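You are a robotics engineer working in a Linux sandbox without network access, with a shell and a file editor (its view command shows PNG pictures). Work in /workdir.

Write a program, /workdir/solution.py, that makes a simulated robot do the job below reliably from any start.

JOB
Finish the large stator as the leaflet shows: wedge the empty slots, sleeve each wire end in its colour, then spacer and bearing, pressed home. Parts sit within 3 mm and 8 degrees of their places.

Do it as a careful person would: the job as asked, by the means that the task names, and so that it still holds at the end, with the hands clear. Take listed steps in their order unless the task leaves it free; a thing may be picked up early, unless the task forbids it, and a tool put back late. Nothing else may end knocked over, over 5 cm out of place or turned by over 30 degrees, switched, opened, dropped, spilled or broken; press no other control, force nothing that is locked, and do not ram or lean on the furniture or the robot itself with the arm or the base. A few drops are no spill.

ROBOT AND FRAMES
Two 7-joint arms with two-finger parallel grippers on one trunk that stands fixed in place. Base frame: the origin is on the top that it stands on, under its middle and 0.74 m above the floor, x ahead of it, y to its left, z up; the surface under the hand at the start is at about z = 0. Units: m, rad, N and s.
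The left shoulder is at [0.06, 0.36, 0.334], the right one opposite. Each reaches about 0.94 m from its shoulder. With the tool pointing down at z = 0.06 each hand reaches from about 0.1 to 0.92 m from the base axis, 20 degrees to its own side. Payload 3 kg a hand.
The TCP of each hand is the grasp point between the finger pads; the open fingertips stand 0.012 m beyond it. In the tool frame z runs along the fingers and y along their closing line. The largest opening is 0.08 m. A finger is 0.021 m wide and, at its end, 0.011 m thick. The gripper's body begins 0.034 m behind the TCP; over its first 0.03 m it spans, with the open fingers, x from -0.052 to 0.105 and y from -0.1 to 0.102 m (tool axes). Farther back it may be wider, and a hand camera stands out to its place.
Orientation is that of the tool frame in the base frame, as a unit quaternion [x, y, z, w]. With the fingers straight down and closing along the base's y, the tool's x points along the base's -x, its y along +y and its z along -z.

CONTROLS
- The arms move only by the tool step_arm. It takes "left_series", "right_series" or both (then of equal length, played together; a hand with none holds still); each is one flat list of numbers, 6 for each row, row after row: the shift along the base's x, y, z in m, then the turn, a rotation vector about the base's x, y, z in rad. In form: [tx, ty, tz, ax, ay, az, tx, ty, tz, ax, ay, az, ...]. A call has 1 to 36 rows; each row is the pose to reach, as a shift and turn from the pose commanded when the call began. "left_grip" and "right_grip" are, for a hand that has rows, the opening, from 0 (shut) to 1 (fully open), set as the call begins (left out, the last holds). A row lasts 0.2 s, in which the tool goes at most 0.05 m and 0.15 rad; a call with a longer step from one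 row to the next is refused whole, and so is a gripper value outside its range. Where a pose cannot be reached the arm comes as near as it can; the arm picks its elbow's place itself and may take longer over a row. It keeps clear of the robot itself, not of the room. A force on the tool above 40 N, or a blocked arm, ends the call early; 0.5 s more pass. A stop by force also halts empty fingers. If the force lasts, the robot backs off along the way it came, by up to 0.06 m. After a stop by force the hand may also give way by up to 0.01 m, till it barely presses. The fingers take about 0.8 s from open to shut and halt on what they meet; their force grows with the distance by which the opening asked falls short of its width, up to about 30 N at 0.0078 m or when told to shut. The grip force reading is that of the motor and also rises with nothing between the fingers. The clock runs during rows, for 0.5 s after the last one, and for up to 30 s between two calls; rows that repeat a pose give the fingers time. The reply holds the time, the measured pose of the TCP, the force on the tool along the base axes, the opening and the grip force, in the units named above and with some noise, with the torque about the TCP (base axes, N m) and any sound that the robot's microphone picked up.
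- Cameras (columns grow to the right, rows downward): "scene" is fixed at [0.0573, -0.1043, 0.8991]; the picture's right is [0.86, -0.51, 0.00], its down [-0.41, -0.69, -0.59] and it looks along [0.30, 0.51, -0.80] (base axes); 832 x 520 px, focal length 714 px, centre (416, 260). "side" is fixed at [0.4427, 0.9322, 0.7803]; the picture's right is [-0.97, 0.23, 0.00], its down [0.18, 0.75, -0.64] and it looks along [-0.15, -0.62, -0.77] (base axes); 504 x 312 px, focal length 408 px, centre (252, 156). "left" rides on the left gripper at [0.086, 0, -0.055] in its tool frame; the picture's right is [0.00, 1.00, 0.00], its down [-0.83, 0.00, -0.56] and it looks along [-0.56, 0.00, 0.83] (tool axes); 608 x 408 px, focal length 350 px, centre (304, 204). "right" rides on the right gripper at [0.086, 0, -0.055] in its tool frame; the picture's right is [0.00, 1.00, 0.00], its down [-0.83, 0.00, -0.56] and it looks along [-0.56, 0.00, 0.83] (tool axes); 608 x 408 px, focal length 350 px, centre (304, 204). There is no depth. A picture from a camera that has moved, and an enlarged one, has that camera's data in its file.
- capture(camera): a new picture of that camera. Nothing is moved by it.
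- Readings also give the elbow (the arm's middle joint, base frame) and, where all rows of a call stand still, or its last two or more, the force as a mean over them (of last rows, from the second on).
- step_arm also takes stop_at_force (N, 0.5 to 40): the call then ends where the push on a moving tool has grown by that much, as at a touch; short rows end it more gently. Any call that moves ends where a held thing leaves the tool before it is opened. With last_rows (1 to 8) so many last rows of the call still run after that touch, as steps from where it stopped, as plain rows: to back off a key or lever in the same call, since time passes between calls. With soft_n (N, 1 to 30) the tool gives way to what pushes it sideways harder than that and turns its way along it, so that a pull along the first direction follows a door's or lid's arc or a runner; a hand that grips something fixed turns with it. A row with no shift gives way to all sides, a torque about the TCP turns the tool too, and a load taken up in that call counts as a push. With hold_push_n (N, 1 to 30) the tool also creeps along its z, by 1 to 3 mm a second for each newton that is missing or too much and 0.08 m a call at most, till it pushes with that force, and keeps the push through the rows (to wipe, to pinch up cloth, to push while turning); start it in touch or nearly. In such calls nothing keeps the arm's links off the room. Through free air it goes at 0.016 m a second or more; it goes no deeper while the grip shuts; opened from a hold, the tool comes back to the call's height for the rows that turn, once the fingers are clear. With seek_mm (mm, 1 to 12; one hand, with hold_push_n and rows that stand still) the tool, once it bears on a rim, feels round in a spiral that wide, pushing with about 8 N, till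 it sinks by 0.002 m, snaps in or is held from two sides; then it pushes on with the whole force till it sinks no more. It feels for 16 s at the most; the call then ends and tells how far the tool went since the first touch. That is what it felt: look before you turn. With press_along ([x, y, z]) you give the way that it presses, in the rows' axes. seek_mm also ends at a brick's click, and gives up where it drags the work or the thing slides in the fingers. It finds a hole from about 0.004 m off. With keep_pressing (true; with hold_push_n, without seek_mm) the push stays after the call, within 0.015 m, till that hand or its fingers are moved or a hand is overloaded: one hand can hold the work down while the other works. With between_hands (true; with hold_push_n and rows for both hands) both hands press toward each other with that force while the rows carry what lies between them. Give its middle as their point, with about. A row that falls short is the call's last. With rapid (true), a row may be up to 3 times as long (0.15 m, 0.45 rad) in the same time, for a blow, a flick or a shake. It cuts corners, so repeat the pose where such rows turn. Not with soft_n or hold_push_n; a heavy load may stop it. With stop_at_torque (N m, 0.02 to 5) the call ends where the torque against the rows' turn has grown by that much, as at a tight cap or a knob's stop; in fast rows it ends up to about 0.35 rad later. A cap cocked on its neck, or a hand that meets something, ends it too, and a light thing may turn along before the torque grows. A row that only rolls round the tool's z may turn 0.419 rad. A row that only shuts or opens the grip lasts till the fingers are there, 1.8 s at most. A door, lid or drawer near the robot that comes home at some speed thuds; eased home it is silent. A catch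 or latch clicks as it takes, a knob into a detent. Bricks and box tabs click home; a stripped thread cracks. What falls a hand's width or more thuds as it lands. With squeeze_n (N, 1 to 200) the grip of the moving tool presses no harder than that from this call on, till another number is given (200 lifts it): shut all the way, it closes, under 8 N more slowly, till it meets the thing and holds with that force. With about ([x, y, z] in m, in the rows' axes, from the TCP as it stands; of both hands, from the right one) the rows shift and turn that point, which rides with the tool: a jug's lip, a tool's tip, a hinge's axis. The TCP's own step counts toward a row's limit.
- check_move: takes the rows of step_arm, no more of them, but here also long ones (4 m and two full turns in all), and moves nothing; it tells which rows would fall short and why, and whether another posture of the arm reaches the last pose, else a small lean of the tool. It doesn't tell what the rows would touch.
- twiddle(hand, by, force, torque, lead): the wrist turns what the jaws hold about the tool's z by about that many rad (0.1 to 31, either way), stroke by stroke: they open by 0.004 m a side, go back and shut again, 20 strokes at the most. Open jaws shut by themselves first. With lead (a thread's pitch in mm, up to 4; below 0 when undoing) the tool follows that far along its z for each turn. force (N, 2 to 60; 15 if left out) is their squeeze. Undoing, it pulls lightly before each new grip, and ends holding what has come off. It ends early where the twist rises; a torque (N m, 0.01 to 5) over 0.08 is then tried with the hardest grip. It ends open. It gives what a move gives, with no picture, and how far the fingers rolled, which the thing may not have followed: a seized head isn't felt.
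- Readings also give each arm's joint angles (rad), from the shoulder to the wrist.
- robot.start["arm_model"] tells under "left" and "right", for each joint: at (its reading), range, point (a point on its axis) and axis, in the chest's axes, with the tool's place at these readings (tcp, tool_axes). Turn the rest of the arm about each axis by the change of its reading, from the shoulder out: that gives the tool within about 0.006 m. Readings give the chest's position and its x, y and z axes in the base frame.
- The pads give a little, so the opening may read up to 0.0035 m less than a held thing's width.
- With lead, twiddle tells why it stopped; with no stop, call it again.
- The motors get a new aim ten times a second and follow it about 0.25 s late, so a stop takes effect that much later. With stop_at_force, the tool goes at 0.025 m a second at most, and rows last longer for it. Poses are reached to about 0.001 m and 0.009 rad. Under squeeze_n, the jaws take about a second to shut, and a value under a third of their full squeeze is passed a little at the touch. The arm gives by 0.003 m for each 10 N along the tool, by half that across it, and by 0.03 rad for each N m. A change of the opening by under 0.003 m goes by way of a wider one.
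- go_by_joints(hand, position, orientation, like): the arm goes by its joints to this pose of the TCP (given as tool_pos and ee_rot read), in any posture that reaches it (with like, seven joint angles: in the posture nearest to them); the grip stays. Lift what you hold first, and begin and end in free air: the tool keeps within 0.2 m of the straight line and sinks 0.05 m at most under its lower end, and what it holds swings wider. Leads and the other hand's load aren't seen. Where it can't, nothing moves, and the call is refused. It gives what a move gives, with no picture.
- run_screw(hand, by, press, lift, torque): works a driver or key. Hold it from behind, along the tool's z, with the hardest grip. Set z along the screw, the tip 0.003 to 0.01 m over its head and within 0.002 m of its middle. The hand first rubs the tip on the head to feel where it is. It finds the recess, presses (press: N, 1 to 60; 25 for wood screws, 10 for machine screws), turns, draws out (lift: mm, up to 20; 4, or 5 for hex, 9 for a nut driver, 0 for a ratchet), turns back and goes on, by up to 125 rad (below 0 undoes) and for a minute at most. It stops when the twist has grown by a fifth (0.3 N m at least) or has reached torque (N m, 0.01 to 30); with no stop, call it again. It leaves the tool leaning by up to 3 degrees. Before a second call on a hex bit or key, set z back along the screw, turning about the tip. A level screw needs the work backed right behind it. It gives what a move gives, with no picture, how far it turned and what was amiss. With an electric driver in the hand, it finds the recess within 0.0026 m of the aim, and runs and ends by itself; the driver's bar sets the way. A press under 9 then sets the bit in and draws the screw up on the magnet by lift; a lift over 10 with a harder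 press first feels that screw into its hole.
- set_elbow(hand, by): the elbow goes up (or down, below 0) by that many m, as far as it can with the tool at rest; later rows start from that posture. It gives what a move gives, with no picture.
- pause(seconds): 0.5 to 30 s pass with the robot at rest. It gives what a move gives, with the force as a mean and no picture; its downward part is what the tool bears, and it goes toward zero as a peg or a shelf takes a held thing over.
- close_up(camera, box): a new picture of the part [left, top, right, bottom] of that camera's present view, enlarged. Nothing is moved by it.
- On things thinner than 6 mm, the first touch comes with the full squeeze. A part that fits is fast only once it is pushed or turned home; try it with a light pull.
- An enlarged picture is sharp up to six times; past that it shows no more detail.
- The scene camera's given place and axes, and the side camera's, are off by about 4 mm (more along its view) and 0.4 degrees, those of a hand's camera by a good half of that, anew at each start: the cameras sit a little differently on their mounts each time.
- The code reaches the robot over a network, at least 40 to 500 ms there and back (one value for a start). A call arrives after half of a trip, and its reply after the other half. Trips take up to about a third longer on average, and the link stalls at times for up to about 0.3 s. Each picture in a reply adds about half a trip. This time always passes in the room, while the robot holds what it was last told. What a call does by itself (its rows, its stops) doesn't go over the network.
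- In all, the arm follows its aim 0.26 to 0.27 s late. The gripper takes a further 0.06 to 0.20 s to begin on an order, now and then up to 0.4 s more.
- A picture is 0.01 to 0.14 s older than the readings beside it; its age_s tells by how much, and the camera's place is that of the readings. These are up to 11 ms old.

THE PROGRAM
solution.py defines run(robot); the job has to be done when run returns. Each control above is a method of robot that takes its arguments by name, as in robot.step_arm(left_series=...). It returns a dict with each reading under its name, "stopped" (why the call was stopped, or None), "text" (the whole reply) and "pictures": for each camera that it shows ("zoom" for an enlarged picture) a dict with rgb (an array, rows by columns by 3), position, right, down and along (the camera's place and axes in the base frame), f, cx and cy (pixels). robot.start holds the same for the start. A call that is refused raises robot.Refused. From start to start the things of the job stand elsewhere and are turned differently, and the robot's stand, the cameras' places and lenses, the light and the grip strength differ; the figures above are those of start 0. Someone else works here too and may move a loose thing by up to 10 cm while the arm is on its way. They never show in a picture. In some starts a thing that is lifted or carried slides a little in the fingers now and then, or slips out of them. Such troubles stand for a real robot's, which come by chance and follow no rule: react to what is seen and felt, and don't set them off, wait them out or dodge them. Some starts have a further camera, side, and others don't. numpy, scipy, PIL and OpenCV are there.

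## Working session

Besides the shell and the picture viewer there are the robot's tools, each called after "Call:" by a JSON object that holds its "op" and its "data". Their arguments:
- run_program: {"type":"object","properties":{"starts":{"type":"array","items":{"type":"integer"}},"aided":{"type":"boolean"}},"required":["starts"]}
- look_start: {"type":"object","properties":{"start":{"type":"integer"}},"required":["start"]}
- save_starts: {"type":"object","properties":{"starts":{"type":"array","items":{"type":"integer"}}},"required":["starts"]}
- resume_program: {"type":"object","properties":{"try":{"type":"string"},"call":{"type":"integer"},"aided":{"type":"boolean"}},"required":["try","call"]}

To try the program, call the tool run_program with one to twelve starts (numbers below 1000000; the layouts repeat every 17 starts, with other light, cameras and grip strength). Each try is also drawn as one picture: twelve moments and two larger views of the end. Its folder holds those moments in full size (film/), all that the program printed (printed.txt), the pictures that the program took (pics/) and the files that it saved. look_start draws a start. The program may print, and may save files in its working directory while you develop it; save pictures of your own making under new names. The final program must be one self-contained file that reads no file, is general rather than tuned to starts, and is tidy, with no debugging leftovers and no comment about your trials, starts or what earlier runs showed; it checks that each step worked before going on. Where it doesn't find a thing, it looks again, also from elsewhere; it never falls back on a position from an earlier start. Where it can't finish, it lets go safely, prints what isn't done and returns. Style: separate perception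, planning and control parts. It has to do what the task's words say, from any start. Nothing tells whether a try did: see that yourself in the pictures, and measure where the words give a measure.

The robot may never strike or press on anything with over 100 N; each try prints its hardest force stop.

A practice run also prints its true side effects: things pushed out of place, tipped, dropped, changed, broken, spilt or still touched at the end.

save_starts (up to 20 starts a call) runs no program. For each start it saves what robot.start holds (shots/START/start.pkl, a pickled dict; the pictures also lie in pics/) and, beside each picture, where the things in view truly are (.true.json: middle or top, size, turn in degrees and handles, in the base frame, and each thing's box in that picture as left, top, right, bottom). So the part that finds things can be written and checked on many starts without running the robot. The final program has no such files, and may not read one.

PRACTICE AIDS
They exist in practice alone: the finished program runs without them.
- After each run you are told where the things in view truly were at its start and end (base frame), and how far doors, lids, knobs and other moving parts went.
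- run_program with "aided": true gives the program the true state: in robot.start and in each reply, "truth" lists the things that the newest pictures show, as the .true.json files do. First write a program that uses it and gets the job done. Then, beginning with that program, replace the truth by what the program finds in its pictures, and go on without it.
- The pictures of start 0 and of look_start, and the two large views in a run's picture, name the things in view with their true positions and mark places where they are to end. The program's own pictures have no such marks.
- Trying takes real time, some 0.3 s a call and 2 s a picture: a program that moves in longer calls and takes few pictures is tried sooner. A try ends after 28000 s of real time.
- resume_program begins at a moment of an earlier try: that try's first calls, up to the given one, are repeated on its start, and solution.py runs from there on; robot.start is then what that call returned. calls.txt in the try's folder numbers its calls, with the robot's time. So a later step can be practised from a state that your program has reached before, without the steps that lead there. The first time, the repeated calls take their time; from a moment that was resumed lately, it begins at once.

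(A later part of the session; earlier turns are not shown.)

```bash
cd /workdir; ls; ls src dev runs; wc -l src/*.py; cat src/00_head.py
```

```text
dev
pics
runs
shots
solution.py
src
start0
dev:
base.py
col.py
col2.py
exp_common.py
geofit.py
geofit2.py
kin.py
layouts.py
lib.py
mont.py
ov.py
probe.py
rough.py
stitch.py
sv.py
t1.py
t_dbg.py
t_dbg2.py
t_plan.py
t_survey.py
vis0.py

runs:
002_start0
003_start5
004_start4
005_start5
006_start5
007_start5
008_start5
009_start5
010_start4
011_start0
011_start1
011_start2
011_start3
011_start4
011_start5
011_start6
011_start7
011_start8
012_start8
013_start12
013_start15
013_start16

src:
00_head.py
10_picture.py
20_find.py
30_plan.py
40_control.py
  130 src/00_head.py
  223 src/10_picture.py
  136 src/20_find.py
  332 src/30_plan.py
  122 src/40_control.py
  943 total
"""Finish the large stator: wedges, then sleeves, then spacer and bearing.

Perception finds the things by colour from above and measures them by their
edges from close by.  Planning picks hand, grasp and arm posture for each part.
Control moves the arms, and the job at the end ties the three together.

Units are m, rad and N.  A pose is a 4 x 4 matrix in the base frame.
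"""
from dataclasses import dataclass, field
from itertools import permutations

import cv2
import numpy as np
from scipy.optimize import least_squares
from scipy.sparse.csgraph import dijkstra
from scipy.spatial.distance import cdist
from scipy.spatial.transform import Rotation

MM = 1e-3
DEG = np.pi / 180
HANDS = ('left', 'right')


class Setback(Exception):
    """A step did not work; the message tells what was seen or felt."""


# ==========================================================================
# Geometry and the things of the job
# ==========================================================================

def pose(place=(0, 0, 0), axes=np.eye(3)):
    result = np.eye(4)
    result[:3, :3], result[:3, 3] = axes, place
    return result


def shift(x=0.0, y=0.0, z=0.0):
    return pose((x, y, z))


def turn(x=0.0, y=0.0, z=0.0):
    return pose(axes=Rotation.from_rotvec([x, y, z]).as_matrix())


def nudge(step):
    """The pose for a shift and a rotation vector, six numbers in all."""
    return shift(*step[:3]) @ turn(*step[3:6])


def rotation_between(old, new):
    return Rotation.from_matrix(new[..., :3, :3] @ np.swapaxes(old[..., :3, :3], -1, -2)).as_rotvec()


def carried(frame, points):
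    return points @ frame[:3, :3].T + frame[:3, 3]


def grid(*axes):
    return np.stack(np.meshgrid(*axes, indexing='ij'), -1).reshape(-1, len(axes))


def span(reach, step):
    count = round(reach / step)
    return np.arange(-count, count + 1) * step


@dataclass(frozen=True)
class Shape:
    """A kind of part.  Its frame lies in its top face, with z up and y along its width."""
    name: str
    length: float
    width: float
    thickness: float
    bore: float
    stored: float      # height of its top where it waits
    hold: float        # the TCP grips it this far above its top
    radius: float      # of its seat, from the stator's axis
    entry: float       # height at which its foot meets the seat
    release: float     # height of its top when it is let go
    home: float        # height of its top when it is home


WEDGE = Shape('wedge', *np.array([28, 11.4, 3.2, 0, 34, 3, 55.5, 68, 86, 73]) * MM)
SLEEVE = Shape('sleeve', *np.array([32, 6.6, 6.6, 3.4, 46, -2, 36, 115, 110, 110]) * MM)
SPACER = Shape('spacer', *np.array([12, 22, 22, 12.4, 12, 3, 0, 113.3, 95, 89]) * MM)
BEARING = Shape('bearing', *np.array([10, 32, 32, 12, 10, 4.5, 0, 113.3, 103, 99]) * MM)
SLEEVE_COLOURS = ('black', 'red', 'yellow', 'blue')

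STATOR_RADIUS, RIM_TOP, WINDING_TOP, COLLAR_TOP = np.array([62.5, 65, 74, 77.5]) * MM
SLOT_ANGLES = np.arange(12) * 30 * DEG
WIRE_ANGLES = (45 + 90 * np.arange(4)) * DEG
RACK_LENGTH, RACK_WIDTH, RACK_TOP = np.array([160, 44, 16]) * MM
RACK_STATIONS = np.array([-60, -20, 20, 60]) * MM
LEAFLET_WIDTH, LEAFLET_HEIGHT, LEAFLET_LEAN = 0.42, 0.265, 0.138


@dataclass(eq=False)
class Part:
    shape: Shape
    colour: str
    pose: np.ndarray


@dataclass(eq=False)
class Seat:
    """A place on the stator that wants a part."""
    shape: Shape
    colour: str
    angle: float

    def pose(self, stator, top):
        return stator @ turn(z=self.angle) @ shift(self.shape.radius, 0, top)

    def __str__(self):
        if self.shape is WEDGE:
            return f'wedge at {self.angle / DEG:.0f} degrees'
        return f'{self.colour} {self.shape.name}'


@dataclass
class Scene:
    """What is known of the table.  The frames of the things lie in its top."""
    stator: np.ndarray = None
    leaflet: np.ndarray = None
    racks: list = field(default_factory=list)
    parts: list = field(default_factory=list)
    filled: list = field(default_factory=list)
```

```bash
cd /workdir; cat src/10_picture.py; cat src/20_find.py
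```

```text
# ==========================================================================
# Perception: pictures, colours and edges
# ==========================================================================

# Limits of log(red / green) and log(blue / green) in white light.
TINTS = {
    'table': ((-0.40, -0.36), (-0.08, -0.06)),
    'wood': ((0.10, -0.72), (0.46, -0.26)),
    'copper': ((0.42, -0.70), (0.95, -0.08)),
    'brass': ((-0.15, -1.80), (0.36, -0.36)),
    'steel': ((-0.08, -0.16), (0.20, 0.14)),
    'white': ((-0.08, -0.27), (0.22, 0.14)),
    'black': ((-0.15, -0.32), (0.30, 0.20)),
    'red': ((0.72, -0.90), (4.00, 0.40)),
    'yellow': ((-0.05, -4.00), (0.50, -0.76)),
    'blue': ((-3.00, 0.24), (0.16, 3.00)),
}
TABLE_TINT = np.array([-0.18, -0.19])
GLARE = 225


def camera_pose(data):
    axes = np.array([data['right'], data['down'], data['along']]).T
    return pose(data['position'], Rotation.from_matrix(axes).as_matrix())


def tint_of(rgb):
    level = np.log(np.maximum(rgb, 0) + 4)
    return level[..., [0, 2]] - level[..., [1]]


class Picture:
    """A picture with its camera.  The mount corrects the camera's given pose."""

    def __init__(self, data, mount=np.eye(4), cast=np.zeros(2)):
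        self.rgb = cv2.GaussianBlur(np.asarray(data['rgb'], np.float32), (0, 0), 0.8)
        self.given = camera_pose(data)
        self.camera = self.given @ mount
        self.focal = data['f']
        self.centre = np.array([data['cx'], data['cy']]) - 0.5
        self.cast = cast
        self.brightness = np.median(self.rgb[::8, ::8].max(-1))
        self.tensors = {}

    def project(self, points):
        local = (points - self.camera[:3, 3]) @ self.camera[:3, :3]
        return self.centre + self.focal * local[..., :2] / np.maximum(local[..., 2:], MM)

    def scale(self, points):
        """Pixels per metre at these points."""
        return self.focal / np.maximum((points - self.camera[:3, 3]) @ self.camera[:3, 2], MM)

    def shows(self, points, border=2):
        pixels = self.project(points)
        return ((pixels >= border) & (pixels < np.array(self.rgb.shape[1::-1]) - border)).all(-1)

    def sample(self, image, points):
        pixels = np.atleast_2d(self.project(points)).astype(np.float32)
        pixels = pixels.reshape(-1, *pixels.shape[-2:])
        values = cv2.remap(image, pixels[..., 0], pixels[..., 1], cv2.INTER_LINEAR)
        return values.reshape(points.shape[:-1] + image.shape[2:])

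    def balance(self):
        """Take the colour cast from the green table, which fills most of an overview."""
        tint = tint_of(self.rgb[::4, ::4]).reshape(-1, 2)
        green = (tint < [-0.03, 0.03]).all(1)
        self.cast = np.median(tint[green if green.any() else ~green], 0) - TABLE_TINT

    def is_colour(self, colour, points):
        """For each point, 1 where the picture shows this colour there, else 0."""
        rgb = self.sample(self.rgb, points)
        tint, (low, high) = tint_of(rgb) - self.cast, TINTS[colour]
        found = ((tint > low) & (tint < high)).all(-1)
        if colour in ('black', 'white', 'steel'):
            dark = rgb.max(-1) < 0.5 * self.brightness
            found &= dark if colour == 'black' else ~dark
        if colour in ('white', 'steel'):
            found |= rgb.min(-1) > GLARE
        if colour == 'brass':
            found |= rgb[..., :2].min(-1) > 0.8 * GLARE
        return (found & self.shows(points)).astype(np.float32)

    def normals(self, edges):
        pixels = self.project(edges[:, :3])
        along = self.project(edges[:, :3] + 0.1 * MM * edges[:, 3:]) - pixels
        along /= np.linalg.norm(along, axis=1, keepdims=True) + 1e-12
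        return pixels, along, along[:, ::-1] * [-1, 1]

    def tensor(self, blur):
        """The products of the picture's gradients, blurred over that many pixels."""
        if blur not in self.tensors:
            gx, gy = cv2.Sobel(self.rgb, -1, 1, 0) / 8, cv2.Sobel(self.rgb, -1, 0, 1) / 8
            products = np.dstack([(gx * gx).sum(2), (gx * gy).sum(2), (gy * gy).sum(2)])
            self.tensors[blur] = cv2.GaussianBlur(products, (0, 0), blur)
        return self.tensors[blur]

    def edge_scores(self, edges, offsets, blur):
        """How well the picture's edges run along the model's, from -1 to 1, at each offset."""
        tensor = self.tensor(max(0.7, round(2 * blur * np.median(self.scale(edges[:, :3]))) / 2))
        nx, ny = self.normals(edges)[2].T
        xx, xy, yy = np.moveaxis(self.sample(tensor, edges[None, :, :3] + offsets[:, None]), -1, 0)
        across = xx * nx * nx + 2 * xy * nx * ny + yy * ny * ny
        return ((2 * across - xx - yy) / (xx + yy + 20)).mean(1)

    def find_edges(self, edges, reach):
        """The strongest edge across each model edge: which were found, their pixels and normals."""
        pixels, along, across = self.normals(edges)
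        radius = np.ceil(np.clip(reach * np.median(self.scale(edges[:, :3])), 2, 60))
        steps, profile = span(radius + 1, 0.5), 0
        for aside in (-1.5, 0, 1.5):
            at = (pixels[:, None] + steps[:, None] * across[:, None] + aside * along[:, None]).astype(np.float32)
            profile = profile + cv2.remap(self.rgb, at[..., 0], at[..., 1], cv2.INTER_CUBIC) / 3
        slope = np.linalg.norm(profile[:, 2:] - profile[:, :-2], axis=2)
        peak = slope.argmax(1)
        inner = np.clip(peak, 1, slope.shape[1] - 2)
        before, top, after = (slope[np.arange(len(peak)), inner + k] for k in (-1, 0, 1))
        offset = steps[inner + 1] + 0.25 * (before - after) / np.minimum(before - 2 * top + after, -1e-6)
        found = self.shows(edges[:, :3], radius + 3) & (peak == inner) & (top > 4)
        return found, (pixels + offset[:, None] * across)[found], across[found]


# Edge models are rows of a point and the edge's direction there.

def line(start, end, count=6):
    start, end = np.array(start, float), np.array(end, float)
    points = start + np.linspace(0.15, 0.85, count)[:, None] * (end - start)
    return np.c_[points, np.tile((end - start) / np.linalg.norm(end - start), (count, 1))]


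def arc(centre, radius, count=24, first=0.0, last=2 * np.pi):
    angle = np.linspace(first, last, count, endpoint=False)
    cos, sin, zero = np.cos(angle), np.sin(angle), np.zeros(count)
    return np.c_[np.array(centre) + radius * np.c_[cos, sin, zero], -sin, cos, zero]


def rectangle(x, half_x, half_y, z):
    return np.vstack([line((x + s * half_x, -half_y, z), (x + s * half_x, half_y, z)) for s in (-1, 1)]
                     + [line((x - half_x, s * half_y, z), (x + half_x, s * half_y, z), 3) for s in (-1, 1)])


def placed(frame, edges):
    return np.c_[carried(frame, edges[:, :3]), edges[:, 3:] @ frame[:3, :3].T]


def stator_edges():
    """The rim, the wedges that it comes with, the liners of the other slots, and the collars."""
    rim = arc((0, 0, RIM_TOP), STATOR_RADIUS, 8, 5 * DEG, 28 * DEG)
    wedge = rectangle(WEDGE.radius, 1.62 * MM, 5.8 * MM, WEDGE.home)
    slit = [line((58.5 * MM, y, RIM_TOP), (62 * MM, y, RIM_TOP), 3) for y in (-1.46 * MM, 1.46 * MM)]
    liner = np.vstack([rectangle(52.1 * MM, 1.5 * MM, 6.17 * MM, WEDGE.entry)] + slit)
    collar = arc((SLEEVE.radius, 0, COLLAR_TOP), 4.97 * MM)
    return np.vstack([placed(turn(z=a), np.vstack([rim, wedge if k % 3 else liner]))
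                      for k, a in enumerate(SLOT_ANGLES)] + [placed(turn(z=a), collar) for a in WIRE_ANGLES])


def part_edges(shape, eye, depth):
    """The edges of a part that show from the eye (in its frame), down to that depth under its top."""
    x, y = shape.thickness / 2, shape.width / 2
    bearing = np.arctan2(eye[1], eye[0])
    if shape is WEDGE:
        corners = grid([-x, x], [-y, y])
        sight = corners - eye[:2]
        order = np.argsort((sight @ [-np.sin(bearing), np.cos(bearing)]) / np.linalg.norm(sight, axis=1))
        flanks, edges = corners[order[[0, -1]]], [rectangle(0, x, y, 0)] * 2
        if depth == shape.length:
            edges.append(line((0.65 * MM * np.sign(eye[0]), -4 * MM, -depth),
                              (0.65 * MM * np.sign(eye[0]), 4 * MM, -depth), 8))
            depth -= 3.5 * MM
    else:
        aside = np.arccos(y / max(np.linalg.norm(eye[:2]), y))
        flanks = [y * np.array([np.cos(a), np.sin(a)]) for a in (bearing - aside, bearing + aside)]
        edges = [arc((0, 0, 0), y, 36), arc((0, 0, 0), shape.bore / 2, 24)]
        if depth == shape.length:
            edges.append(arc((0, 0, -depth), y, 14, bearing - aside, bearing + aside))
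    count = int(np.clip(depth / shape.width * 6, 4, 16))
    return np.vstack(edges + [line((*flank, 0), (*flank, -depth), count) for flank in flanks])


def fit_edges(pictures, model, sigma, reaches):
    """The numbers, with a prior of that sigma about zero, that lay model(numbers, picture) on the edges."""
    sigma = np.asarray(sigma)
    numbers = np.zeros(len(sigma))
    for reach in reaches:
        targets = [picture.find_edges(model(numbers, picture), reach) for picture in pictures]

        def gaps(trial):
            result = []
            for picture, (found, pixels, across) in zip(pictures, targets):
                points = model(trial, picture)[found, :3]
                result.append(((picture.project(points) - pixels) * across).sum(1) / picture.scale(points))
            return np.concatenate(result)

        gap = gaps(numbers)
        slopes = np.array([(gaps(numbers + 1e-5 * unit) - gap) / 1e-5 for unit in np.eye(len(sigma))]).T
        step = np.zeros(len(sigma))
        for _ in range(8):
            left = gap + slopes @ step
            weight = 1 / (1 + (left / max(reach / 5, 0.08 * MM)) ** 2) / (0.2 * MM) ** 2
            step -= np.linalg.solve(slopes.T @ (slopes * weight[:, None]) + np.diag(sigma ** -2),
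                                    slopes.T @ (weight * left) + (numbers + step) / sigma ** 2)
        numbers = numbers + step
    return numbers


def search_level(picture, frame, edges, reach, step, yaws=(0.0,)):
    """The best (score, pose) of an edge model among level shifts and turns of the frame."""
    offsets = grid(span(reach, step), span(reach, step), [0.0])
    best = (-np.inf, frame)
    for yaw in yaws:
        turned = pose(frame[:3, 3], turn(z=yaw)[:3, :3] @ frame[:3, :3])
        scores = picture.edge_scores(placed(turned, edges), offsets, 0.4 * step)
        if scores.max() > best[0]:
            best = (scores.max(), shift(*offsets[scores.argmax()]) @ turned)
    return best


def refine(picture, frame, edges, sigma, reaches=(1.2 * MM, 0.8 * MM, 0.5 * MM, 0.4 * MM)):
    """The (score, pose) of an edge model after a fit with these priors in its own axes."""
    step = fit_edges([picture], lambda numbers, _: placed(frame @ nudge(numbers), edges), sigma, reaches)
    frame = frame @ nudge(step)
    return picture.edge_scores(placed(frame, edges), np.zeros((1, 3)), 0.15 * MM)[0], frame


# ==========================================================================
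# Perception: the things of the job
# ==========================================================================

FIXED = 1e-6
WORK_RADIUS = 0.45     # the parts are sought this far round the stator


def box_distance(u, v, half_u, half_v):
    return np.maximum(np.abs(u) - half_u, np.abs(v) - half_v)


def ring_distance(u, v, inner, outer):
    return np.abs(np.hypot(u, v) - (inner + outer) / 2) - (outer - inner) / 2


def match_shape(picture, colour, height, distance, size, step, yaws=(0.0,), count=4):
    """The best places (score, pose) where a colour fills a level shape and not its surroundings.

    distance(u, v) is the signed distance from the shape's outline; size bounds the shape.
    """
    xs, ys = np.arange(0.0, 0.75, step), np.arange(-0.45, 0.90, step)
    points = grid(xs, ys, [height]).reshape(len(xs), len(ys), 3)
    seen = picture.is_colour(colour, points)
    x, y = np.meshgrid(span(size + 8 * step, step), span(size + 8 * step, step), indexing='ij')
    best, best_yaw = np.full(seen.shape, -np.inf), np.zeros(seen.shape)
    for yaw in yaws:
        away = distance(x * np.cos(yaw) + y * np.sin(yaw), y * np.cos(yaw) - x * np.sin(yaw)) / step
        inside, around = away < 0, (away > 1.5) & (away < 7)
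        score = cv2.filter2D(seen, -1, inside / inside.sum() - around / around.sum(), borderType=cv2.BORDER_CONSTANT)
        best_yaw[score > best] = yaw
        best = np.maximum(best, score)
    matches = []
    for _ in range(count):
        i, j = np.unravel_index(best.argmax(), best.shape)
        matches.append((best[i, j], shift(xs[i], ys[j]) @ turn(z=best_yaw[i, j])))
        best[np.hypot(*np.meshgrid(xs - xs[i], ys - ys[j], indexing='ij')) < size] = -np.inf
    return matches


def gap(one, other):
    """The level distance between two poses."""
    return np.linalg.norm(one[:2, 3] - other[:2, 3])


def find_stator(picture):
    """The large stator: a copper ring whose rim, wedges and collars lie as in the model."""
    matches = match_shape(picture, 'copper', WINDING_TOP, lambda u, v: ring_distance(u, v, 24 * MM, 49 * MM),
                          50 * MM, 2 * MM)
    edges = stator_edges()[::2]
    score, frame = max((search_level(picture, frame, edges, 6 * MM, MM, span(45 * DEG, 3 * DEG))
                        for _, frame in matches), key=lambda found: found[0])
    print('stator score',round(score,2)) #DBG
    return frame if score > 0.35 else None


def find_leaflet(picture, stator):
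    """The middle of the foot of the leaflet behind the stator, with x pointing into it."""
    def table_round_foot(u, v):
        inward = np.minimum(u, LEAFLET_WIDTH / 2 - np.abs(v))
        return np.where((u > 16 * MM) | (inward < -16 * MM), np.nan, inward)

    matches = match_shape(picture, 'table', 0.0, table_round_foot, LEAFLET_WIDTH / 2 + 20 * MM, 3 * MM,
                          span(40 * DEG, 1.5 * DEG), 3)
    print('leaflet',[(round(s,2),f[:2,3].round(3)) for s,f in matches]) #DBG
    matches = [frame for score, frame in matches
               if score > 0.6 and carried(np.linalg.inv(frame), stator[:3, 3])[0] < -STATOR_RADIUS]
    return min(matches, key=lambda frame: gap(frame, stator), default=None)


def body_points(part, depths):
    return carried(part.pose, grid([0.0], span(0.15 * part.shape.width, 0.15 * part.shape.width), -np.array(depths)))


def colour_share(picture, part):
    """The share of the part's body, or of a ring's top, that shows the part's colour."""
    shape = part.shape
    if shape in (SPACER, BEARING):
        points = carried(part.pose, arc((0, 0, 0), (shape.width + shape.bore) / 4)[:, :3])
    else:
        points = body_points(part, np.linspace(0, 2, 3) * MM if shape is WEDGE else np.linspace(6, 24, 7) * MM)
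    return picture.is_colour(part.colour, points).mean()


def find_racks(picture, stator):
    """The wooden racks round the stator, and the wedges and sleeves that stand in them."""
    matches = match_shape(picture, 'wood', RACK_TOP - MM,
                          lambda u, v: box_distance(u, v, RACK_LENGTH / 2, RACK_WIDTH / 2),
                          RACK_LENGTH / 2 + 4 * MM, 2 * MM, np.arange(0, 180, 3) * DEG)
    print('racks',[(round(s,2),f[:2,3].round(3)) for s,f in matches]) #DBG
    outline = np.vstack([line((-RACK_LENGTH / 2, s * RACK_WIDTH / 2, 0), (RACK_LENGTH / 2, s * RACK_WIDTH / 2, 0), 30)
                         for s in (-1, 1)]
                        + [line((s * RACK_LENGTH / 2, -RACK_WIDTH / 2, 0), (s * RACK_LENGTH / 2, RACK_WIDTH / 2, 0), 12)
                           for s in (-1, 1)]) + [0, 0, RACK_TOP - MM, 0, 0, 0]
    racks, parts = [], []
    for score, rack in matches:
        if score < 0.55 or not 0.09 < gap(rack, stator) < WORK_RADIUS:
            continue
        _, rack = refine(picture, rack, outline, [3 * MM, 3 * MM, FIXED, FIXED, FIXED, 3 * DEG],
                         (4 * MM, 3 * MM, 2 * MM))
        racks.append(rack)
        for station in RACK_STATIONS:
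            guesses = [Part(shape, colour, rack @ shift(station + dx, dy, shape.stored))
                       for shape, colour in [(WEDGE, 'white')] + [(SLEEVE, colour) for colour in SLEEVE_COLOURS]
                       for dx, dy in grid(span(2 * MM, MM), span(2 * MM, 2 * MM))]
            shares = [colour_share(picture, guess) - 10 * gap(guess.pose, rack @ shift(station)) for guess in guesses]
            print('  station',{c:round(max(s for s,g in zip(shares,guesses) if g.colour==c),2) for c in ('white',)+SLEEVE_COLOURS}) #DBG
            if max(shares) > 0.6:
                parts.append(guesses[np.argmax(shares)])
    return racks, parts


def find_ring(picture, stator, shape, colour):
    """The spacer or the bearing, lying on the table."""
    matches = match_shape(picture, colour, shape.stored,
                          lambda u, v: ring_distance(u, v, shape.bore / 2 + 0.5 * MM, shape.width / 2 - 0.5 * MM),
                          shape.width / 2, MM, count=8)
    best = (0.62, None)
    for score, frame in matches:
        if score > 0.3 and STATOR_RADIUS < gap(frame, stator) < WORK_RADIUS:
            frame = frame @ shift(z=shape.stored)
            edges = np.vstack([arc((0, 0, 0), shape.width / 2, 36), arc((0, 0, 0), shape.bore / 2, 24)])
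            fit, frame = search_level(picture, frame, edges, 4 * MM, 0.5 * MM)
            part = Part(shape, colour, frame)
            print('  ',shape.name,frame[:2,3].round(3),round(score,2),round(fit,2),colour_share(picture,part).round(2)) #DBG
            best = max(best, (fit * colour_share(picture, part), part), key=lambda found: found[0])
    return best[1]


def read_overview(picture, stator):
    """The racks and the loose parts that a picture from above shows."""
    racks, parts = find_racks(picture, stator)
    rings = [find_ring(picture, stator, SPACER, 'brass'), find_ring(picture, stator, BEARING, 'steel')]
    return racks, parts + [ring for ring in rings if ring]
```

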